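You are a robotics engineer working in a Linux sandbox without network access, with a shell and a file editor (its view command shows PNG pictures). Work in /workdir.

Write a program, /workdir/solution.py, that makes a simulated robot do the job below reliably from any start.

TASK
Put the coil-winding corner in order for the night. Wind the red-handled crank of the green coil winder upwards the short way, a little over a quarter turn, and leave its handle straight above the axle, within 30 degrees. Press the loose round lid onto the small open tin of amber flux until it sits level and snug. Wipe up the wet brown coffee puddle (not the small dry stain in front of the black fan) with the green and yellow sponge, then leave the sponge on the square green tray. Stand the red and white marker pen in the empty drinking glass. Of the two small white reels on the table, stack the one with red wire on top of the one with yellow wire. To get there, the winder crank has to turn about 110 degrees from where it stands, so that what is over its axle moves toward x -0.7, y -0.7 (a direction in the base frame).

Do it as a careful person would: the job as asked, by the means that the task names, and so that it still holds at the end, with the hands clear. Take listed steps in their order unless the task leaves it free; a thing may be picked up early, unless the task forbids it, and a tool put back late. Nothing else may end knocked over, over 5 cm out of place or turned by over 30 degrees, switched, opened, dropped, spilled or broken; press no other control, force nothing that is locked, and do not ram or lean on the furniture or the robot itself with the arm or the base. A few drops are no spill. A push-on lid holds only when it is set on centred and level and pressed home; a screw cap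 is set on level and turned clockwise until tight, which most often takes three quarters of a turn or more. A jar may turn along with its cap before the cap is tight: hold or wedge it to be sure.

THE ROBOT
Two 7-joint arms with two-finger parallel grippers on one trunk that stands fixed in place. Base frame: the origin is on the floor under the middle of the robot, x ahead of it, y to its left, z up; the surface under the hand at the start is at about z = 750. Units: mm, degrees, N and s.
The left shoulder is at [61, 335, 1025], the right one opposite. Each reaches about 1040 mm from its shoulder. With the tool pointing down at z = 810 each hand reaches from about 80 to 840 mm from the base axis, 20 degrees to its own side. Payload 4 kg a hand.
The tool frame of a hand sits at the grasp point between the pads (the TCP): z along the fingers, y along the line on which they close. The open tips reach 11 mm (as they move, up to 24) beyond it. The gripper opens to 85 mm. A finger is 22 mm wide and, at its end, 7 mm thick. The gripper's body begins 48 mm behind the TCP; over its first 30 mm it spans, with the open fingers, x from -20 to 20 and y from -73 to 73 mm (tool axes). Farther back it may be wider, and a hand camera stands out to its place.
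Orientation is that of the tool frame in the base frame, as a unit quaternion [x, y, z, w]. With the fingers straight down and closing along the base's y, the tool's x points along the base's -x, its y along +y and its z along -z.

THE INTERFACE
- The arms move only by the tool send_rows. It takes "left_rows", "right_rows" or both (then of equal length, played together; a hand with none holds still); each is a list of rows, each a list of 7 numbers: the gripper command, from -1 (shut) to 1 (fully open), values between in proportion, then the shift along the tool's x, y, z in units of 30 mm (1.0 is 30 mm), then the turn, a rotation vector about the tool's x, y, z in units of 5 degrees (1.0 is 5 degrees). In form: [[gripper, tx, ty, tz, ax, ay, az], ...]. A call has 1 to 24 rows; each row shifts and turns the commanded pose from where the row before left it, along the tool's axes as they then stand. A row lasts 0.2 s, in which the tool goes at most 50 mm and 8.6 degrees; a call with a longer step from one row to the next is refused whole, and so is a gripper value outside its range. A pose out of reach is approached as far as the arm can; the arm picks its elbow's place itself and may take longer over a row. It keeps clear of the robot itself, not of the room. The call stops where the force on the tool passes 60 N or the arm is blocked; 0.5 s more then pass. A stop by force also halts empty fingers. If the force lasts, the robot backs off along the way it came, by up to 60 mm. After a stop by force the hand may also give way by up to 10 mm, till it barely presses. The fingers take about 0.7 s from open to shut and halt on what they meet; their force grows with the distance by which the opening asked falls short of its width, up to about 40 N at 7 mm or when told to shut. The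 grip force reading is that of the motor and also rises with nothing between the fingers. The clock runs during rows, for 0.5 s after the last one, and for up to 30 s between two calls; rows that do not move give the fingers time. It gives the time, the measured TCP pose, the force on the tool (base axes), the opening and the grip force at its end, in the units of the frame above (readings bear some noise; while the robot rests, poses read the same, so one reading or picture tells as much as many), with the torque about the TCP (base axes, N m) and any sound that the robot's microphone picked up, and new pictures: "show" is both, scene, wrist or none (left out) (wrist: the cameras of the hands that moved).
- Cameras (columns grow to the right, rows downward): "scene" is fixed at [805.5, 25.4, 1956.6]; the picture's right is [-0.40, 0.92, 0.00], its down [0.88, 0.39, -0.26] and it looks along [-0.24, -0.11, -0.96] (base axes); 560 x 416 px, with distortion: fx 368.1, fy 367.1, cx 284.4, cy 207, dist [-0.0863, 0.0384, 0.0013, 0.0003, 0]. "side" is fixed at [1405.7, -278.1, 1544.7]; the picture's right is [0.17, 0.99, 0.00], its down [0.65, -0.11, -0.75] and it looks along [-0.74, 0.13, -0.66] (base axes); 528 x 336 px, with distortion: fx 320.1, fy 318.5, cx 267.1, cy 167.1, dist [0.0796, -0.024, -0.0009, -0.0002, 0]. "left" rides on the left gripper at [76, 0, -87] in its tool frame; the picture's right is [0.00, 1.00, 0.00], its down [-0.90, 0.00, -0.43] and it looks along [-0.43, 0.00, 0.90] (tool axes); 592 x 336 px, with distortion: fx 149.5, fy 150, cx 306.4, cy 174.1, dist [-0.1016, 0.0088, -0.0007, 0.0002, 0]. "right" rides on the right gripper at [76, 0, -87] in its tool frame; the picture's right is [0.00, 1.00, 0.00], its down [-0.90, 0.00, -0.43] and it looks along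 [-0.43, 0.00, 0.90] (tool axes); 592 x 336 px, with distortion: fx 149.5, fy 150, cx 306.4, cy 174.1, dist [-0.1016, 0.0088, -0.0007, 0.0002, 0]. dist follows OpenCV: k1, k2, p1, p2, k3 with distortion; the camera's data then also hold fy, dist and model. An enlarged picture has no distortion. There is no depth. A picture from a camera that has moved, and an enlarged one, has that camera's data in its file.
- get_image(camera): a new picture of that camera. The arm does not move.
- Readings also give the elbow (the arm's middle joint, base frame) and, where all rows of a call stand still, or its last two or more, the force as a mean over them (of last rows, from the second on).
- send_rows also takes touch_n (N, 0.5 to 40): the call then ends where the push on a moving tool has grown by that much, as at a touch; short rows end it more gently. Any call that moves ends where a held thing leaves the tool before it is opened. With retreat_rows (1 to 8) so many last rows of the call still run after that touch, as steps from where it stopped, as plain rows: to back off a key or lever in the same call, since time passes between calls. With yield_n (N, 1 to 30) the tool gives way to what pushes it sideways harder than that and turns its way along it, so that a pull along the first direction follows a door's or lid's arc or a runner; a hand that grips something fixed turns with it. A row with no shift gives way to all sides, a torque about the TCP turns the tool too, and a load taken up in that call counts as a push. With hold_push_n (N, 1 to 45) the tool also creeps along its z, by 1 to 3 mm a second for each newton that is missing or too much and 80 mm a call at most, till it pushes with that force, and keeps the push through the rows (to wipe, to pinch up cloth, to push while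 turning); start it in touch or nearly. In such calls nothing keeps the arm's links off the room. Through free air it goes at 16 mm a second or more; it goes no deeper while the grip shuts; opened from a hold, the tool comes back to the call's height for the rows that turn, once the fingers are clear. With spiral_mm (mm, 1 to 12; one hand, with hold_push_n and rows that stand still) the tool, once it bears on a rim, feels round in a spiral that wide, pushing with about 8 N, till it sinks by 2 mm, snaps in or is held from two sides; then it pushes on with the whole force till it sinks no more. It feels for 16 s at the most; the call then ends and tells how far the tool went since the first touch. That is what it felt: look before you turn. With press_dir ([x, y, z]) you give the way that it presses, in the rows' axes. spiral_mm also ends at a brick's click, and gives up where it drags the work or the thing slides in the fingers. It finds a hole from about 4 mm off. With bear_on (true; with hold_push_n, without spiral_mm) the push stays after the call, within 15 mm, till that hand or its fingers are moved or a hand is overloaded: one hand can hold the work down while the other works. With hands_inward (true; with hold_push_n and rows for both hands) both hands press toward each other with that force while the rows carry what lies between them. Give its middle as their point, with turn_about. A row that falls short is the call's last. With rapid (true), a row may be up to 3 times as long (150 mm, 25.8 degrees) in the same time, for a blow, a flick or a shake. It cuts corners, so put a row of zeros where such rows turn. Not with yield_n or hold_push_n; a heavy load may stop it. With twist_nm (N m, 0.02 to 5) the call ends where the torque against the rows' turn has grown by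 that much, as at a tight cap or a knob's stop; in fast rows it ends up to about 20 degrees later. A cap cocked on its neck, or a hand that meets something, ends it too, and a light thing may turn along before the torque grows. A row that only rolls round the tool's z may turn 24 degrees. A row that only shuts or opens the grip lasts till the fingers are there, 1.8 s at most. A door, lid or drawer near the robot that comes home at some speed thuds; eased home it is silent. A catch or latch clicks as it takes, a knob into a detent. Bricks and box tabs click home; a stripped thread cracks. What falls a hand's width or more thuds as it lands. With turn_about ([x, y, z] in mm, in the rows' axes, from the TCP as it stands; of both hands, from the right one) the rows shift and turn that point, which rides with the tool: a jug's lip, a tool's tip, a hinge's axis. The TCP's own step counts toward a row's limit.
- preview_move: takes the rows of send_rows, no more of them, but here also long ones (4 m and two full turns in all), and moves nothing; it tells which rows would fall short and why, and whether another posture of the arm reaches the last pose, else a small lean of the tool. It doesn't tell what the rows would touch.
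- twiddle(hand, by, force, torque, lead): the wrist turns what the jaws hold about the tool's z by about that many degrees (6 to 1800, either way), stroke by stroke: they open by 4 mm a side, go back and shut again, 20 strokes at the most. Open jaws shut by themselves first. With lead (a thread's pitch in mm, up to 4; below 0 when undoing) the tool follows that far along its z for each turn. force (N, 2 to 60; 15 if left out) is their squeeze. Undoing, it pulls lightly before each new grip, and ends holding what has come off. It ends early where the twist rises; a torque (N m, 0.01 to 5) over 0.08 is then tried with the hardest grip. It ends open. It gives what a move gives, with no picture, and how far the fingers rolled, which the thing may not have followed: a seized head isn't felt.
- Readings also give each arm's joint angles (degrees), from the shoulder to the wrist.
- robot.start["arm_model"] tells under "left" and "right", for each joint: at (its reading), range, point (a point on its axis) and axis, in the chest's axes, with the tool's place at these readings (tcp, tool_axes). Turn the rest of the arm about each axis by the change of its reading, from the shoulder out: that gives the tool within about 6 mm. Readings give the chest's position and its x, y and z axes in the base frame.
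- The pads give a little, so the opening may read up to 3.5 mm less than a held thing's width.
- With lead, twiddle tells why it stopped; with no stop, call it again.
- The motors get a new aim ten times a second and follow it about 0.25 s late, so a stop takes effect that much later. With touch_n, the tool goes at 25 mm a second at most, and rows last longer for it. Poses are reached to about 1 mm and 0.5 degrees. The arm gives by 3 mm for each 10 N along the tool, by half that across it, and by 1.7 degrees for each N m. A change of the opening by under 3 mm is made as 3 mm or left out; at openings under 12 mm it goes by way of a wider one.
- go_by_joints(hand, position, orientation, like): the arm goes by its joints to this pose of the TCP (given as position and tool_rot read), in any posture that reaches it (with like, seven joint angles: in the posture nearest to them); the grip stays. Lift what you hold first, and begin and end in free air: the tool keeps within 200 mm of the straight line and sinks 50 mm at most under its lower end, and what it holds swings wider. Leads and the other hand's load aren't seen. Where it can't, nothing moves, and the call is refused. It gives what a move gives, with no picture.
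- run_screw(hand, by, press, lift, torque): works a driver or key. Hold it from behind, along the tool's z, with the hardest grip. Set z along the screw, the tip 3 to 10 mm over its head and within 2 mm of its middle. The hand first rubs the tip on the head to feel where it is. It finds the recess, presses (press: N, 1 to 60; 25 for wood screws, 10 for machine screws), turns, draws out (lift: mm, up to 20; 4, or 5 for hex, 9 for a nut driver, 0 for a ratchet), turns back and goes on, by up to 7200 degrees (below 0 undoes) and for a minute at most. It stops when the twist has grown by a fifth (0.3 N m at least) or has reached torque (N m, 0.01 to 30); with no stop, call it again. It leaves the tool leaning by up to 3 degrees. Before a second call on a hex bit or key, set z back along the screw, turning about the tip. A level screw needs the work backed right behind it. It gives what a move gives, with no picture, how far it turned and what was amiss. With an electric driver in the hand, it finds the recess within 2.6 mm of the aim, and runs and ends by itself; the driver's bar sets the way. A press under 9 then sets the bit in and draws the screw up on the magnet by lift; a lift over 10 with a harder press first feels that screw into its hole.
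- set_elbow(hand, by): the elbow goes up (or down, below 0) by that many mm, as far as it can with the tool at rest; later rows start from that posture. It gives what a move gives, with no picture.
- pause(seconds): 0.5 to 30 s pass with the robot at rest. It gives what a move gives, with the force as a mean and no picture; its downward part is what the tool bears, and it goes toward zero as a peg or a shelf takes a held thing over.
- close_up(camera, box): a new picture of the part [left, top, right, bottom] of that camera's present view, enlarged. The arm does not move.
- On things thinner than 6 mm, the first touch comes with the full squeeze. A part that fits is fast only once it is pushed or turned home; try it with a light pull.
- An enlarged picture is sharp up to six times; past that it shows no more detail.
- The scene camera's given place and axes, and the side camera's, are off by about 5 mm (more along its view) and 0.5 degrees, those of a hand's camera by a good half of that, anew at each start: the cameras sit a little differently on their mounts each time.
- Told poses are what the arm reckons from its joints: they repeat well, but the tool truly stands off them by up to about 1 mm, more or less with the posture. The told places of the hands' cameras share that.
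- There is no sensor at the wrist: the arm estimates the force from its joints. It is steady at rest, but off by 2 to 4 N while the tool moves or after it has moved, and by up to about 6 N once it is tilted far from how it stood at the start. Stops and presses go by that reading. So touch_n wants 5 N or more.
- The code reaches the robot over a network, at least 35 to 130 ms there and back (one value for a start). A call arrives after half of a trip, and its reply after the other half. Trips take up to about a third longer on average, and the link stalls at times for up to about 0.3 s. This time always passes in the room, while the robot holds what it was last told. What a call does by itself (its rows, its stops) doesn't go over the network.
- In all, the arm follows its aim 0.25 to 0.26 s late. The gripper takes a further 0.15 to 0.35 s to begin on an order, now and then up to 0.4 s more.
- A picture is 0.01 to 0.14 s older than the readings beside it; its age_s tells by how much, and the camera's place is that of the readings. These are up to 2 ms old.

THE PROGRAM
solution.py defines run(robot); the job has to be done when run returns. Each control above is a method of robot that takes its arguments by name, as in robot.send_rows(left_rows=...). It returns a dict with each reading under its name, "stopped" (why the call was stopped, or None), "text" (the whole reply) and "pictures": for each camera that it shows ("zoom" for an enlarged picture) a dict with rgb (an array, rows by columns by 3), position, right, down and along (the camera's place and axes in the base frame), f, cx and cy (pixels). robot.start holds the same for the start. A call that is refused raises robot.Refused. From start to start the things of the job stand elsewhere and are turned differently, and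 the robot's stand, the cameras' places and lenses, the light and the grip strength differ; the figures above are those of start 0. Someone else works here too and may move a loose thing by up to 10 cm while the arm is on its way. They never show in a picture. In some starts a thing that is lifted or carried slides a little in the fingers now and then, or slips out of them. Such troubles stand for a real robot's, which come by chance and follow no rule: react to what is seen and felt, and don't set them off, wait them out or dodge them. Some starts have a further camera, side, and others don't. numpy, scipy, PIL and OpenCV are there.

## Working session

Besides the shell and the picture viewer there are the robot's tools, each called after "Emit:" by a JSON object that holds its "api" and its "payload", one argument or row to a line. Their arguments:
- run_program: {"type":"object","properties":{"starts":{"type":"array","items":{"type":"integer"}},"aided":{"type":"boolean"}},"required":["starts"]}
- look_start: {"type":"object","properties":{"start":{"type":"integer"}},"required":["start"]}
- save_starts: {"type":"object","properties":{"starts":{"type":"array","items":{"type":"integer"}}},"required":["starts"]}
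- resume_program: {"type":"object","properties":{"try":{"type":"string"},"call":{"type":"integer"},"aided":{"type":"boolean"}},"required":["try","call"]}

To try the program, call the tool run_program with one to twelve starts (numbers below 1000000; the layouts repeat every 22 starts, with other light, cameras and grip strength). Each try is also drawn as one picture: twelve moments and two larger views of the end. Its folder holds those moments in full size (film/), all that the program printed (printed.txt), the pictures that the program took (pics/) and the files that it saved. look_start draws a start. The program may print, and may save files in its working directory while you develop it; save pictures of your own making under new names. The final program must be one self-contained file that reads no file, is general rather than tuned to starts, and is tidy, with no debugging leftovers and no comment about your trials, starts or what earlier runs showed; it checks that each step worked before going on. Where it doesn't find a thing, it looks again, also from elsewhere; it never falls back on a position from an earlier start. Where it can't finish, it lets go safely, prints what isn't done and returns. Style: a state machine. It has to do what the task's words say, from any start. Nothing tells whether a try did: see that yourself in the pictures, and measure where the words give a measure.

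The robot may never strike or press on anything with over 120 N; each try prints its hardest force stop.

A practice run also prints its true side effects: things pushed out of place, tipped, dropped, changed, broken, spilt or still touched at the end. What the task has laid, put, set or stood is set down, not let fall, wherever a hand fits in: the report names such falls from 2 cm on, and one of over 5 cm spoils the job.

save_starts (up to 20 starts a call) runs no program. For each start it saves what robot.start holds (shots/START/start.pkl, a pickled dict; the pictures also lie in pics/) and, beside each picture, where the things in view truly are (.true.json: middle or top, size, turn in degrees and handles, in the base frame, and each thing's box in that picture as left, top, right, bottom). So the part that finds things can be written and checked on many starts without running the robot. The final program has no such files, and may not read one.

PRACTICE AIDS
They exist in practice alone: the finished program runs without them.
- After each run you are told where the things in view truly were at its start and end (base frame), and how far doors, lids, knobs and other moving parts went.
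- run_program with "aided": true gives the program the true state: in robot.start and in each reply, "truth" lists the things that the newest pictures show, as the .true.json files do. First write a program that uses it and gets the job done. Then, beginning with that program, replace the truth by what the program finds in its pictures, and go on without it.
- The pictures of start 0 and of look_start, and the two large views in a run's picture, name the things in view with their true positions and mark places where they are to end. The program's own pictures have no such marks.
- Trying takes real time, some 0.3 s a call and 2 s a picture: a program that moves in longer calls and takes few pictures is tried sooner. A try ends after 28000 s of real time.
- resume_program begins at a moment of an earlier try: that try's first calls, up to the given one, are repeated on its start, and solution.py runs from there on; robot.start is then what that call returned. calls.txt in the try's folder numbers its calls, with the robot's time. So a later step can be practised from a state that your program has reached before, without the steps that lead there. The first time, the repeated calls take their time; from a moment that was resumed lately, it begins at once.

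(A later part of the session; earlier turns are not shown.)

```bash
cd /workdir/src; cat 50_cameras.py 55_eyes.py
```

```text
# ---------------------------------------------------------------- cameras

def table_grid(step, low=(160, -1250), high=(1080, 1250)):
    x, y = np.meshgrid(np.arange(low[0], high[0], step), np.arange(low[1], high[1], step), indexing="ij")
    return np.dstack([x, y, np.full(x.shape, TABLE)])


class Camera:
    """A camera of the robot. `mount` is its pose in the room or, if it rides on a hand, in the tool frame."""

    def __init__(self, link, name, hand=None):
        picture = link.robot.start["pictures"][name]
        self.link, self.name, self.hand = link, name, hand
        self.size = np.array(picture["rgb"].shape[1::-1])
        self.lens = np.array([[picture["f"], 0, picture["cx"]], [0, picture.get("fy", picture["f"]), picture["cy"]], [0, 0, 1]])
        self.distortion = np.array(picture.get("dist", np.zeros(5)), float)
        self.table = table_tones(picture["rgb"])
        told = Pose(np.array(picture["position"]), np.column_stack([picture[axis] for axis in ("right", "down", "along")]))
        self.mount = chained(inverted(hand.pose), told) if hand else told

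    @property
    def pose(self):
        return chained(self.hand.pose, self.mount) if self.hand else self.mount

    def places_in_picture(self, points):
        """Where those of the points show that are in the camera's field, as shares of the picture's width and height."""
        local = (points.reshape(-1, 3) - self.pose.p) @ self.pose.R
        local = local[np.hypot(local[:, 0], local[:, 1]) < 2.2 * local[:, 2]]
        if not len(local):
            return np.zeros((0, 2))
        places = cv2.projectPoints(local, np.zeros(3), np.zeros(3), self.lens, self.distortion)[0][:, 0] / self.size
        return places[((places > 0) & (places < 1)).all(1)]

    def enlarged(self, corner, side):
        box = np.concatenate([corner * self.size, (corner + side) * self.size]).round().astype(int)
        picture = self.link.call("close_up", camera=self.name, box=box.tolist())["pictures"]["zoom"]
        return View(tones_of(picture["rgb"]) - self.table, self.pose, picture["f"], (picture["cx"] - 0.5, picture["cy"] - 0.5))

    def view(self, points, tile=1.0):
        """A view of these points, put together from enlargements of at most the share `tile` of the picture, or None."""
        places = self.places_in_picture(points)
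        if not len(places):
            return None
        middle, extent = (places.min(0) + places.max(0)) / 2, np.ptp(places, axis=0)
        side = np.clip(extent.max(), 1 / 6, tile)
        rest = np.maximum(extent - side, 0)
        offsets = [np.linspace(-length / 2, length / 2, int(np.ceil(length / side / 0.92)) + 1) for length in rest]
        corners = [np.clip(middle + offset - side / 2, 0, 1 - side) for offset in np.array(list(product(*offsets)))]
        return stitched([self.enlarged(corner, side) for corner in corners
                         if (np.abs(places - corner - side / 2) <= side / 2 + 0.01).all(1).any()])

    def close_up(self, points, margin):
        return self.view(points[:, None] + margin * AXES)

    def calibrate(self):
        """Corrects the mount of a hand's camera by where it shows the open fingers."""
        pose, pads = self.hand.pose, pad_look(self.hand.width)
        view = self.close_up(placed(pose, outline_points(pads)), 9.0)
        match = fit(view, pads, pose, (5, 5, 5, 0, 0, 0), pivot=pose)
        if match.outline > 0.4:
            self.mount = shifted(self.mount, (pose.p - match.pose.p) @ pose.R)

    def align(self, seen, true):
        """Corrects the mount of a fixed camera, given where it has shown some points and where they truly are."""
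        def slopes(mount, points):
            local = (points - mount.p) @ mount.R
            return local[:, :2] / local[:, 2:]

        def moved(move):
            return chained(self.mount, Pose(move[:3], Rotation.from_rotvec(move[3:], degrees=True).as_matrix()))

        def misfits(move):
            off = (slopes(moved(move), true) - slopes(self.mount, seen)) * np.linalg.norm(true - self.mount.p, axis=1, keepdims=True)
            return np.concatenate([off.ravel() / 2.0, move / [6, 6, 12, 0.6, 0.6, 0.6]])

        self.mount = moved(optimize.least_squares(misfits, np.zeros(6), loss="soft_l1").x)


class Clutter:
    """How high other things may stand on each spot of the table: up to where a picture has shown bare wood behind them."""

    CELL, TALLEST = 5.0, 190.0

    def __init__(self):
        self.spots = table_grid(self.CELL)
        self.heights = np.full(self.spots.shape[:2], self.TALLEST)
        self.field = None

    def carve(self, view):
        bare = view.bare_table()
        for height in np.arange(0.0, self.TALLEST, self.CELL):
            self.heights[(view.read(bare, self.spots + height * UP) > 0.6) & (self.heights > height)] = height

    def leave_out(self, spots):
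        """Clears spots that are known to hold something else."""
        self.heights[spots] = 0.0

    def settle(self):
        """Works out the distances from the clutter as it is now known."""
        free = np.arange(0.0, self.TALLEST + 60, self.CELL) >= self.heights[..., None]
        self.field = ((ndimage.distance_transform_edt(free) - 1) * self.CELL).astype(np.float32)

    def distance(self, points):
        if self.field is None:
            return points[..., 2] - TABLE - self.TALLEST
        cells = (points - self.spots[0, 0]) / self.CELL
        nearest = np.clip(cells, 0, np.array(self.field.shape) - 1)
        inside = ndimage.map_coordinates(self.field, nearest.reshape(-1, 3).T, order=1).reshape(points.shape[:-1])
        return inside + np.maximum(cells - nearest, 0)[..., 2] * self.CELL


# ---------------------------------------------------------------- keeping track of the things

IN_SIGHT = 0.25
# What a match must be worth. The winder has more parts than its look tells of, and the sponge has soft edges;
# a pen that has moved along itself still matches its old place fairly well.
Bars = namedtuple("Bars", "good sure sure_outline")
BARS = dict.fromkeys(LOOKS, Bars(0.42, 0.6, 0.6)) | dict.fromkeys(REELS, Bars(0.48, 0.56, 0.6)) | {
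    "winder": Bars(0.3, 0.46, 0.28), "tray": Bars(0.42, 0.65, 0.5), "sponge": Bars(0.42, 0.58, 0.42), "pen": Bars(0.58, 0.7, 0.6)}


def is_good(name, match):
    """Whether a match is good enough to follow a thing by. But for its print, the lid is much like the open tin."""
    return match.share > IN_SIGHT and match.worth > BARS[name].good and (name != "lid" or match.colour > 0.5)


def is_sure(name, match):
    """Whether a match in an enlarged picture is too good to be one with something else."""
    return is_good(name, match) and match.worth > BARS[name].sure and match.outline > BARS[name].sure_outline


def shift_between(name, a, b):
    """How far a thing moves from one pose to another."""
    points = KINDS[name].middle[None] if is_round_from_above(name, a) else KINDS[name].points
    return np.linalg.norm(placed(a, points) - placed(b, points), axis=1).max()


class Eyes:
    """Keeps what is known about the bench in step with what the cameras show."""

    def __init__(self, link, hands, bench):
        self.hands, self.bench = hands, bench
        self.overhead = Camera(link, "scene")
        self.cameras = {hand: Camera(link, hand.side, hand) for hand in hands}
        self.spots = table_grid(8.0)
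        self.aligned = False
        self.spill_zone = None
        self.wanted = list(LOOKS)
        self.doubtful = []
        self.ruled_out = []
        self.redness = dict.fromkeys(REELS, 0.0)

    def in_reach(self, spots):
        return np.any([np.linalg.norm(spots - hand.linkage.shoulder, axis=-1) < 1000 for hand in self.hands], 0)

    def missing(self):
        held = [hand.load.name for hand in self.hands if hand.load]
        return [name for name in self.wanted if name not in self.bench.poses and name not in held]

    def let_be(self, *names):
        """Stops keeping track of things that are finished with."""
        self.wanted = [name for name in self.wanted if name not in names]

    def has_found_all(self):
        return not self.missing() and self.spill_zone is not None

    def sight(self, camera, name=None):
        """A test of which points a camera sees, past the arms and the things other than the named one."""
        eye, hand, solids = camera.pose.p, camera.hand, self.bench.room(name, "glass").solids
        solids += [solid for other in self.hands if other is not hand for solid in other.solids()]

        def in_sight(points):
            hidden = hidden_by(solids, eye, points)
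            if hand:
                load = hand.load if hand.load and hand.load.name != name else None
                hidden |= hidden_by_hand(camera.mount.p, (points - hand.pose.p) @ hand.pose.R, hand.width, load)
            return ~hidden

        return in_sight

    # -- from afar

    def get_bearings(self):
        for camera in self.cameras.values():
            camera.calibrate()
        self.glance_round()

    def glance_round(self):
        for camera in self.cameras.values():
            near = np.linalg.norm(self.spots - camera.pose.p, axis=-1) < 800
            if view := camera.view(self.spots[near & self.in_reach(self.spots)], 0.8):
                self.bench.clutter.carve(view)

    def survey(self):
        """Takes stock from above, and notes which things need a closer look."""
        bench, camera = self.bench, self.overhead
        view = camera.view(self.spots[self.in_reach(self.spots)], 0.36)
        if not self.aligned:
            self.align(view)
            self.glance_round()
        self.doubtful = [name for name in self.wanted if name in bench.poses and not self.is_still_there(name, view)]
        for name in [name for name in self.doubtful if name != "winder" and not bench.is_over_home(name)]:
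            bench.forget(name)
            self.doubtful.remove(name)
        self.look_for_missing(camera, view)
        if self.spill_zone is not None:
            self.note_wet_places(camera, view)
        self.note_clutter(view)

    def note_clutter(self, view):
        clutter = self.bench.clutter
        clutter.carve(view)
        clutter.leave_out(hidden_by(self.bench.room().solids, self.overhead.pose.p, clutter.spots, 8.0))
        clutter.settle()

    def align(self, view):
        """Corrects the fixed camera, and this view of it, by the hands' cameras, which tell places more truly."""
        pairs = []
        for name in self.missing():
            self.look_for(name, self.overhead, view)
        for name, pose in self.bench.poses.items():
            match = self.close_look(name, self.best_camera(name), 26.0)
            if match.worth > 0.55 and match.share > 0.75:
                pairs.append((pose.p, match.pose.p))
        if pairs:
            self.overhead.align(*np.array(pairs).swapaxes(0, 1))
        view.camera, self.aligned = self.overhead.pose, True
        self.bench.poses.clear()
        self.redness = dict.fromkeys(REELS, 0.0)

    def best_camera(self, name):
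        points = self.bench.landmarks(name)

        def worth(camera):
            seen = points[self.sight(camera, name)(points)]
            return len(camera.places_in_picture(seen)) / len(points) - np.linalg.norm(points[0] - camera.pose.p) / 1000

        return max(self.cameras.values(), key=worth)

    def is_still_there(self, name, view):
        """Whether the view shows a thing where it is thought to be. A hidden thing counts as unmoved, but for the crank."""
        pose = self.bench.poses[name]
        match = self.fit_near(name, pose, view, self.sight(self.overhead, name), 5.0)
        if match.share < 0.5:
            return name != "winder"
        if name == "winder":
            known = self.bench.crank
            seen = find_crank(view, match.pose, known)
            return seen is not None and abs(wrap(seen - known)) < 8 and is_wound_up(seen) == is_wound_up(known)
        return is_good(name, match) and apart(middle_of(name, pose), middle_of(name, match.pose)) < 7

    def look_about(self, hand, place):
        """Looks for all that is missing around a place, with a hand's camera."""
        camera = self.cameras[hand]
        if view := camera.view(self.spots[np.linalg.norm(self.spots - at_height(place, TABLE), axis=-1) < 280], 0.5):
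            self.look_for_missing(camera, view)
            self.note_clutter(view)

    def look_for_missing(self, camera, view):
        for name in self.missing():
            if self.look_for(name, camera, view) and self.bench.is_over_home(name):
                self.doubtful.append(name)
        if self.spill_zone is None:
            spots = table_grid(3.0)
            puddle = find_puddle(view, spots, self.in_reach(spots) & self.sight(camera)(spots))
            if len(puddle):
                self.bench.wet = puddle
                self.spill_zone = table_grid(2.0, puddle.min(0) - 60, puddle.max(0) + 60)
                self.bench.clutter.leave_out(spatial.KDTree(puddle).query(self.bench.clutter.spots, distance_upper_bound=15)[0] < 15)

    def look_for(self, name, camera, view, reaches=(170.0, np.inf)):
        """Searches a view for a thing, and checks the best matches in enlarged pictures. Returns whether it is found."""
        for match in self.candidates(name, camera, view, reaches):
            if is_good(name, match):
                self.bench.poses[name] = match.pose
                match = self.close_look(name, camera)
                if is_sure(name, match):
                    self.bench.poses[name] = match.pose
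                    return True
                del self.bench.poses[name]
        return False

    def candidates(self, name, camera, view, reaches):
        """Matches for a thing: first those near where it was last seen, and the one at its home."""
        bench, in_sight = self.bench, self.sight(camera, name)
        if name == "sponge" and "tray" not in bench.poses:
            return  # The tray would pass for the sponge.
        free = self.in_reach(self.spots)
        for solid in bench.room(name).solids + [drum(place, 22, 200) for other, place in self.ruled_out if other == name]:
            free &= solid_distance(solid, self.spots + 5 * UP) > 6
        last = bench.last_seen.get(name)
        for reach in reaches if last is not None else [np.inf]:
            near = last is None or np.linalg.norm(self.spots - at_height(last, TABLE), axis=-1) < reach
            yield from search(view, name, self.spots, free & near, in_sight)[:3]
            if last is not None and HOMES.get(name) in bench.poses:
                yield self.fit_at_home(name, view, in_sight)

    # -- from close by

    def fit_near(self, name, pose, view, in_sight, play):
        """Matches a thing near a pose. Flat on the table it can only slide and turn; otherwise it may also lean."""
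        spin = 0 if is_round_from_above(name, pose) or abs(pose.R[2, 0]) > 0.7 else min(play, 3 if name == "winder" else 10)
        spans = (play, play, 0, 0, 0, spin) if lies_flat(name, pose) else (play, play, 4, 6, 6, spin)
        return fit(view, LOOKS[name], pose, spans, in_sight, Pose(middle_of(name, pose), np.eye(3)))

    def fit_at_home(self, name, view, in_sight):
        poses = home_poses(self.bench, name)
        starts = [among(poses, i) for i in range(2 if name == "sponge" else 1)]
        if name == "pen":
            pivot = standing(self.bench.poses["glass"].p, z=TABLE + 55)
            starts += [chained(Pose(pivot.p, turn(2, yaw) @ turn(1, lean)), chained(inverted(pivot), starts[0]))
                       for yaw in range(0, 360, 30) for lean in (18, 32)]
        return best_fit(view, LOOKS[name], starts, (10, 10, 5, 10, 10, 15 * (name == "sponge")), in_sight)

    def close_view(self, name, camera, margin):
        return camera.close_up(np.vstack([solid_points(solid) for solid in self.bench.solids(name)]), margin)

    def close_look(self, name, camera, play=11.0):
        """Matches a thing in an enlarged picture of the place where it is thought to be."""
        bench, at_home = self.bench, self.bench.is_over_home(name)
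        view = self.close_view(name, camera, play + (25 if name == "pen" and at_home else 6))
        if view is None:
            return NO_MATCH
        in_sight = self.sight(camera, name)
        match = self.fit_near(name, bench.poses[name], view, in_sight, play)
        if at_home and match.share > IN_SIGHT and not is_good(name, match):
            match = self.fit_at_home(name, view, in_sight)
        if name in bench.dropped and match.share > IN_SIGHT and match.outline < 0.75:
            starts = tumbled_poses(name, bench.poses[name], camera.pose.p)
            other = best_fit(view, LOOKS[name], starts, (10, 10, 6, 9, 9, 10), in_sight)
            match = other if other.worth > match.worth + 0.08 else match
        if is_good(name, match) and (bench.is_other_reel(name, match.pose)
                                     or name == "sponge" and at_home and not shows_long_edges(view, match.pose, in_sight)):
            return Match(match.pose, share=match.share)
        if name in REELS and is_sure(name, match):
            self.redness[name] += redness(view, match.pose, in_sight)
        return match

    def with_crank(self, match, camera):
        """Reads the crank's angle, and matches the winder again with its handle.

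        Seen from above, the angle shows well only near the top; elsewhere the expected one stands if it fits.
        """
        bench, view = self.bench, self.close_view("winder", camera, 17.0)
        crank = find_crank(view, match.pose, bench.crank)
        if crank is None:
            raise Setback("the crank's handle is not to be seen")
        if abs(crank) < 45 or abs(wrap(crank - bench.crank)) > 16:
            bench.crank = crank
        return fit(view, LOOKS["winder"] + handle_look(bench.crank), match.pose, (5, 5, 0, 0, 0, 2), self.sight(camera, "winder"))

    def relocate(self, name, hand):
        """Looks at a thing with a hand's camera, and returns how far it has moved. A hidden thing counts as unmoved."""
        bench, camera = self.bench, self.cameras[hand]
        was = bench.poses[name]
        match = self.close_look(name, camera)
        if match.share <= IN_SIGHT:
            return 0.0
        if name == "winder" and is_good(name, match):
            match = self.with_crank(match, camera)
        if is_good(name, match):
            bench.poses[name] = match.pose
            return shift_between(name, was, match.pose)
        bench.forget(name)
        view = camera.view(self.spots[np.linalg.norm(self.spots - at_height(was.p, TABLE), axis=-1) < 170], 0.8)
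        if view and self.look_for(name, camera, view, [130.0]):
            return np.inf
        self.ruled_out.append((name, bench.last_seen[name]))
        raise Setback(f"the {name} is not where it was")

    def look_in_hand(self, hand):
        """Finds out how the load sits between the fingers, which leave it free to slide and to swing between them."""
        camera, tool, name = self.cameras[hand], hand.pose, hand.load.name
        pose, in_sight = chained(tool, hand.load.pose), self.sight(camera, name)
        points = placed(pose, KINDS[name].points)
        match = fit(camera.close_up(points, 10.0), HELD_LOOKS[name], pose, (4, 1.5, 3, 1, 4, 1), in_sight, tool)
        if match.worth < 0.6:
            starts = [chained(tool, chained(Pose(np.array([x, 0.0, z]), turn(1, swing)), hand.load.pose))
                      for x in (-16, 0, 16) for z in (-8, 4, 16, 28) for swing in range(-90, 91, 15)]
            other = best_fit(camera.close_up(points, 35.0), HELD_LOOKS[name], starts, (9, 1.5, 7, 2, 9, 2), in_sight, tool)
            match = other if other.worth > match.worth + 0.1 else match
        if is_good(name, match):
            hand.load = Load(name, chained(inverted(tool), match.pose))

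    def tell_reels_apart(self):
        """Gives each reel the name that its wire has shown. Returns whether that is clear."""
        red, yellow = (self.redness[name] for name in REELS)
        if yellow > red:
            self.redness = dict(zip(REELS, (yellow, red)))
            self.bench.poses.update(zip(REELS, [self.bench.poses[name] for name in reversed(REELS)]))
        return abs(red - yellow) > 0.08

    def note_wet_places(self, camera, view=None):
        """Looks where the table is still wet. What is hidden stays as it was."""
        zone = self.spill_zone
        if view := view or camera.view(zone, 0.7):
            was_wet = spatial.KDTree(self.bench.wet).query(zone, distance_upper_bound=1.9)[0] < 1.9
            wet = np.where(view.shows(zone) & self.sight(camera)(zone), view.read(view.colour("coffee"), zone) > 0.5, was_wet)
            self.bench.wet = zone[ndimage.binary_opening(wet, np.ones((2, 2)))]
```

```bash
cd /workdir/src; cat 60_job.py
```

```text
# ---------------------------------------------------------------- the job

class State(Enum):
    BEGIN = auto()
    SURVEY = auto()
    CONFIRM = auto()
    SEARCH = auto()
    CHOOSE = auto()
    TURN_CRANK = auto()
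    TAKE_LID = auto()
    SET_LID = auto()
    PRESS_LID = auto()
    TAKE_SPONGE = auto()
    WIPE = auto()
    FETCH_SPONGE = auto()
    LEAVE_SPONGE = auto()
    TAKE_PEN = auto()
    STAND_PEN = auto()
    TAKE_REEL = auto()
    STACK_REEL = auto()
    RECOVER = auto()
    REVIEW = auto()
    FINISH = auto()
    GIVE_UP = auto()
    END = auto()


# The chores in their order: the state that begins each, and the thing that it needs in the hand.
Chore = namedtuple("Chore", "words state thing")
CHORES = CRANK, LID, COFFEE, SPONGE, PEN, STACK = (
    Chore("wind the crank up", State.TURN_CRANK, None),
    Chore("press the lid onto the tin", State.TAKE_LID, "lid"),
    Chore("wipe up the coffee", State.TAKE_SPONGE, "sponge"),
    Chore("leave the sponge on the tray", State.FETCH_SPONGE, "sponge"),
    Chore("stand the pen in the glass", State.TAKE_PEN, "pen"),
    Chore("stack the red reel on the yellow one", State.TAKE_REEL, "red reel"))
# Where a setback leads, if not to RECOVER.
AFTER_SETBACK = {State.BEGIN: State.SURVEY, State.SURVEY: State.CONFIRM, State.CONFIRM: State.CONFIRM,
                 State.SEARCH: State.SEARCH, State.RECOVER: State.SURVEY, State.FINISH: State.GIVE_UP,
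                 State.GIVE_UP: State.END}
# A picture that shows nothing of use can make the reckoning itself fail; that is a setback like any other.
RECKONING_ERRORS = (ArithmeticError, AttributeError, LookupError, TypeError, ValueError, cv2.error)
TRIES, SEARCHES, SETBACKS = 7, 30, 50
SMALL_SHIFT = 8.0
SEATED_LID_TOP = TABLE + 25.0
FEW_DROPS = 8
LOOKOUTS = [(x, y) for x, y in product((420.0, 680.0), (-170.0, 170.0, -500.0, 500.0))]


class Job:
    """The state machine. Each state is a method that returns the next state or raises a Setback."""

    def __init__(self, robot):
        self.link = Link(robot)
        self.hands = [Hand(self.link, side) for side in ("left", "right")]
        self.bench = Bench([hand.linkage.shoulder for hand in self.hands])
        self.eyes = Eyes(self.link, self.hands, self.bench)
        self.hand = self.hands[0]
        self.way_back = []
        self.tries = dict.fromkeys(CHORES, 0)
        self.searches_left, self.searched = SEARCHES, []
        self.lid_felt_seated = self.reviewed = False

    def run(self):
        state, setbacks = State.BEGIN, 0
        while state is not State.END:
            try:
                state = getattr(self, state.name.lower())()
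            except (Setback, *RECKONING_ERRORS) as setback:
                print(f"{state.name}: {setback}")
                setbacks += 1
                if isinstance(setback, Slipped):
                    self.bench.note_slip(setback)
                state = AFTER_SETBACK.get(state, State.RECOVER)
                if setbacks >= SETBACKS and state not in (State.GIVE_UP, State.END):
                    state = State.FINISH
        for chore in CHORES:
            if not self.is_done(chore):
                print(f"Not done: {chore.words}")

    def is_done(self, chore):
        if chore is CRANK:
            return is_wound_up(self.bench.crank)
        if chore is COFFEE:
            return self.eyes.spill_zone is not None and len(self.bench.wet) <= FEW_DROPS
        if chore is LID:
            return self.lid_felt_seated or "snap" in self.link.heard
        return self.bench.is_home(chore.thing)

    # -- states

    def begin(self):
        self.eyes.get_bearings()
        return State.SURVEY

    def survey(self):
        self.searched = []
        for hand in self.hands:
            self.park(hand)
        self.eyes.survey()
        return State.CONFIRM

    def confirm(self):
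        while self.eyes.doubtful:
            self.inspect(self.eyes.doubtful.pop())
        return State.SEARCH

    def search(self):
        """Looks for what is missing from one more place: where it was last seen, by the other things, or elsewhere."""
        bench, eyes = self.bench, self.eyes
        places = [bench.last_seen[name] for name in eyes.missing() if name in bench.last_seen]
        places += [pose.p for pose in bench.poses.values()] + LOOKOUTS
        places = [place for place in places if all(apart(place, other) > 150 for other in self.searched)]
        if eyes.has_found_all() or self.hand.load:
            return State.CHOOSE
        if not (places and self.searches_left):
            eyes.ruled_out.clear()
            return State.CHOOSE
        self.searched.append(places[0])
        self.searches_left -= 1
        if self.hover(at_height(places[0], 1020.0), self.hands):
            eyes.look_about(self.hand, places[0])
        return State.CONFIRM

    def choose(self):
        if self.is_done(LID):
            self.eyes.let_be("lid", "tin")
        for chore in CHORES:
            if not self.is_done(chore) and self.tries[chore] < TRIES:
                self.tries[chore] += 1
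                self.reviewed = False
                return State.RECOVER if self.hand.load and self.hand.load.name != chore.thing else chore.state
        return State.FINISH if self.reviewed else State.REVIEW

    def turn_crank(self):
        bench = self.bench
        self.inspect("winder")
        if self.is_done(CRANK):
            return State.CHOOSE
        plan = plan_crank(self.hands, bench)
        if plan is None:
            raise Setback("no hand can get at the crank")
        hand, grip, posture = plan
        self.use(hand).set_opening(CRANK_OPENING)
        arc = crank_arc(bench, grip, 6.0)
        hand.travel([drawn_back(arc[0], 90)] + arc, posture, bench.room())
        self.way_back = [drawn_back(arc[0], 90)]
        hand.move(drawn_back(arc[0], 36))
        if hand.feel(arc[0]):
            raise Setback("the fingers met something beside the crank's handle")
        hand.set_opening(12.0)
        if not 13 < hand.width < 23:
            raise Setback("the crank's handle is not between the fingers")
        hand.play(arc[1:], touch_n=25.0)
        self.way_back = [drawn_back(hand.pose, 70)]
        bench.crank = crank_angle(bench.poses["winder"], chained(hand.pose, inverted(grip)).p)
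        hand.set_opening(CRANK_OPENING)
        self.back_out()
        self.inspect("winder")
        return State.CHOOSE

    def take_lid(self):
        self.take("lid")
        self.link.heard = ""
        return State.SET_LID

    def set_lid(self):
        self.set_home(leeway=6.0, beyond=12.0, force=21.0)
        return State.CHOOSE if self.is_done(LID) else State.PRESS_LID

    def press_lid(self):
        """Presses on the middle of the lid with the shut fingers, which also tells how high it sits."""
        hand = self.hand
        top = at_height(self.bench.poses["lid"].p, SEATED_LID_TOP + fingertip(0.0))
        hand.set_opening(0.0)
        if not self.hover(top + 35 * UP, [hand]):
            raise Setback("the fingers cannot get over the lid")
        seated = Pose(top, hand.pose.R)
        self.way_back = [shifted(seated, 60 * UP)]
        hand.move(shifted(seated, 14 * UP), within=1.0)
        hand.feel(shifted(seated, -14 * UP), force=30.0, step=0.8)
        self.lid_felt_seated = abs(hand.pose.p[2] - top[2]) < 1.5
        self.back_out()
        hand.set_opening(KINDS["lid"].opening)
        self.check("lid")
        return State.CHOOSE

    def take_sponge(self):
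        if self.eyes.spill_zone is None:
            raise Setback("the coffee has not been found")
        self.take("sponge", wiping_stops(self.bench))
        return State.WIPE

    def wipe(self):
        hand, bench = self.hand, self.bench
        self.see_wet_places()
        wet = bench.wet
        for count in range(3):
            stroke = plan_stroke(hand, bench, wet) if len(wet) > FEW_DROPS else None
            if stroke is None:
                break
            self.rub(stroke)
            wet = stroke.missed
        if wet is not bench.wet:
            self.see_wet_places()
        return State.CHOOSE

    def fetch_sponge(self):
        self.take("sponge")
        return State.LEAVE_SPONGE

    def leave_sponge(self):
        self.set_home(leeway=7.0, beyond=6.0)
        return State.CHOOSE

    def take_pen(self):
        self.take("pen")
        return State.STAND_PEN

    def stand_pen(self):
        self.set_home(leeway=30.0, beyond=25.0)
        return State.CHOOSE

    def take_reel(self):
        if not self.hand.load:
            for name in reversed(REELS):
                self.inspect(name, least_slant=35.0)
            if not self.eyes.tell_reels_apart():
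                raise Setback("the colours of the reels' wires do not show")
        self.take("red reel")
        return State.STACK_REEL

    def stack_reel(self):
        self.set_home(leeway=7.0, beyond=8.0)
        return State.CHOOSE

    def recover(self):
        """Gets the hand free and empty."""
        hand = self.hand
        if not hand.load and hand.reading("finger_force") > 2:
            hand.set_opening(min(hand.width + 16, 85.0))
        self.back_out()
        if hand.load:
            self.put_back()
        elif self.bench.room().hand_gap(hand.pose, 85.0) > 3:
            # What has slipped may still cling to the fingers, and must not be carried off.
            hand.set_opening(85.0)
        return State.SURVEY

    def review(self):
        """Looks over all of the work again, as a later step may have upset an earlier one."""
        self.reviewed = True
        return State.SURVEY

    def finish(self):
        if self.hand.load:
            self.put_back()
        for hand in self.hands:
            self.park(hand)
        return State.END

    def give_up(self):
        """Lowers what is still held until it bears on something, and leaves it there."""
        hand, here = self.hand, self.hand.pose
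        if hand.load:
            hand.feel(Pose(at_height(here.p, TABLE), here.R), force=5.0)
            hand.load = None
            hand.set_opening(85.0)
            hand.move(drawn_back(hand.pose, 90))
        return State.END

    # -- going and looking

    def use(self, hand):
        """Makes this the working hand, with the other one out of its way."""
        if hand is not self.hand:
            self.park(self.hand)
            self.hand = hand
        return hand

    def park(self, hand):
        place = hand.linkage.parking
        if np.linalg.norm(hand.pose.p - place) > 10 and (vantage := plan_hover([hand], self.bench, place)):
            hand.travel([vantage.pose], vantage.posture, self.bench.room())

    def hover(self, place, hands):
        """Brings one of these hands to a place, pointing down. Returns whether one can get there."""
        vantage = plan_hover(hands, self.bench, place)
        if vantage:
            self.go_to(vantage)
        return bool(vantage)

    def go_to(self, vantage):
        self.use(vantage.hand).travel([vantage.pose], vantage.posture, self.bench.room())

    def back_out(self):
        way, self.way_back = self.way_back, []
        if way:
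            self.hand.move(*way, step=12.0, within=6.0)

    def inspect(self, name, attitudes=None, least_slant=0.0):
        """Takes a close look at a thing, and another if it was not where it was thought to be."""
        hands = [self.hand] if self.hand.load else self.hands
        for _ in range(3):
            self.go_to(plan_view(hands, self.bench, name, self.bench.landmarks(name), attitudes, least_slant))
            if self.eyes.relocate(name, self.hand) < 30:
                return

    def check(self, name):
        self.inspect(name)
        if not self.bench.is_home(name):
            raise Setback(f"the {name} does not sit well with the {HOMES[name]}")

    def see_wet_places(self):
        if len(self.bench.wet):
            self.go_to(plan_view([self.hand], self.bench, "coffee", self.bench.wet[::len(self.bench.wet) // 60 + 1]))
            self.eyes.note_wet_places(self.eyes.cameras[self.hand])

    # -- handling things

    def take(self, name, on_the_way=()):
        """Picks a thing up, with the hand and the grip that also suit the place where it belongs."""
        if self.hand.load:
            return
        bench, kind = self.bench, KINDS[name]
        visit = self.approach(name, on_the_way)
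        hand = visit.hand
        hand.move(visit.short_of_goal(False, 34.0)[-1], within=1.0)
        if hand.feel(visit.goal) and not hand.is_at(visit.goal, 4.0):
            hand.dead_ends.append(visit.posture)
            raise Setback(f"the fingers met something beside the {name}")
        hand.set_opening(kind.squeeze)
        if not kind.held_at(hand.width, hand.reading("finger_force")):
            raise Setback(f"the {name} is not between the fingers")
        bench.forget(name)
        bench.dropped.discard(name)
        hand.load = Load(name, shifted(visit.load.pose, kind.sag * UP))
        self.way_back = visit.way_out(True)
        self.back_out()
        self.eyes.look_in_hand(hand)

    def approach(self, name, on_the_way):
        """Brings open fingers close to a thing, starting afresh whenever it turns out to have been moved."""
        bench = self.bench
        for _ in range(5):
            source = source_stop(bench, name)
            visit = plan_transfer(self.hands, source, home_stop(bench, name), on_the_way)
            if visit is None:
                for doubted in (name, HOMES[name]):
                    self.inspect(doubted)
                raise Setback(f"no hand can get at the {name}")
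            hand = self.use(visit.hand)
            hand.set_opening(source.opening)
            hand.travel(visit.way_in(False), visit.posture, bench.room())
            if self.eyes.relocate(name, hand) > SMALL_SHIFT:
                continue
            visit = source_stop(bench, name).corrected(visit, visit.load)
            self.way_back = visit.way_out(False)
            hand.move(*visit.short_of_goal(False, 38.0), step=15.0)
            if self.eyes.relocate(name, hand) <= SMALL_SHIFT:
                return source_stop(bench, name).corrected(visit, visit.load)
            self.back_out()
        raise Setback(f"the {name} does not stay put")

    def bring_home(self):
        """Carries the load to just above its place, which it looks at first."""
        hand, bench, name = self.hand, self.bench, self.hand.load.name
        for _ in range(5):
            visit = home_stop(bench, name).best_visit(hand, inverted(hand.load.pose))
            if visit is None:
                raise Setback(f"the {hand.side} hand cannot get at the {HOMES[name]}")
            was = bench.poses[HOMES[name]]
            self.inspect(HOMES[name], None if name == "pen" else visit.goal.R[None])
            if shift_between(HOMES[name], was, bench.poses[HOMES[name]]) > SMALL_SHIFT:
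                continue
            visit = home_stop(bench, name).corrected(visit, hand.load)
            hand.travel(visit.way_in(True), visit.posture, bench.room())
            self.eyes.look_in_hand(hand)
            shift = self.eyes.relocate(HOMES[name], hand)
            fresh = home_stop(bench, name).corrected(visit, hand.load)
            if shift <= SMALL_SHIFT and angle_between(fresh.goal.R, visit.goal.R) < 8 and np.linalg.norm(fresh.goal.p - visit.goal.p) < 12:
                self.way_back = fresh.way_out(True)
                hand.move(*fresh.short_of_goal(True, 45.0)[:-1], step=12.0, within=1.0)
                return fresh
        raise Setback(f"the {name} and the {HOMES[name]} do not stay put")

    def lower(self, visit, leeway, beyond, force):
        """Lowers the load until it bears on something, which must be no more than `leeway` above where it should."""
        hand = self.hand
        if hand.feel(shifted(visit.goal, leeway * UP)):
            raise Setback(f"the {visit.load.name} met something on its way down")
        deepest = shifted(visit.goal, -beyond * UP)
        hand.feel(deepest, force=force, step=0.8 if force > 10 else 1.2)
        if force < 10 and hand.pose.p[2] > visit.goal.p[2] + 3:
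            # So light a touch may have been no more than the error of the force reading.
            hand.feel(deepest, force=force, step=1.2)

    def set_home(self, leeway, beyond, force=5.0):
        visit = self.bring_home()
        self.lower(visit, leeway, beyond, force)
        self.let_go(visit)
        self.check(visit.load.name)

    def let_go(self, visit):
        hand = self.hand
        load, hand.load = hand.load, None
        self.bench.poses[load.name] = chained(hand.pose, load.pose)
        self.way_back = [shifted(hand.pose, offset) for offset in visit.empty_way]
        hand.set_opening(KINDS[load.name].release)
        if load.name == "sponge":
            # The tray's wall leaves the fingers little room; above it they can let the sponge spring back fully.
            hand.move(shifted(hand.pose, 8 * UP))
            hand.set_opening(85.0)
        self.back_out()

    def put_back(self):
        """Sets the load down on a free part of the table; a reel that has swung round may have to lie on its side."""
        hand, name = self.hand, self.hand.load.name
        self.eyes.look_in_hand(hand)
        for rest in (UPRIGHT, ON_ITS_SIDE) if name in REELS else (UPRIGHT,):
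            if visit := free_stop(self.bench, name, hand.pose.p, rest).best_visit(hand, inverted(hand.load.pose)):
                hand.travel(visit.way_in(True), visit.posture, self.bench.room())
                hand.feel(shifted(visit.goal, -15 * UP), force=5.0, step=1.5)
                self.let_go(visit)
                self.bench.forget(name)
                return
        raise Setback(f"there is no place for the {name}")

    def rub(self, stroke):
        """Wipes there and back, with the sponge pressed lightly onto the table."""
        hand = self.hand
        hand.travel([shifted(stroke.start, 35 * UP), stroke.start, stroke.end], stroke.posture, self.bench.room())
        self.way_back = [shifted(stroke.start, 45 * UP)]
        if not hand.feel(shifted(stroke.start, 6 * UP)):
            hand.feel(shifted(stroke.start, -8 * UP), force=5.0, step=1.0)
        sink = (hand.pose.p[2] - stroke.start.p[2]) * UP
        for end in (stroke.end, stroke.start):
            if hand.play(hand.path([shifted(end, sink)], 10.0)):
                raise Setback("the sponge met something")
        self.back_out()
        self.eyes.look_in_hand(hand)


def run(robot):
    Job(robot).run()
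```

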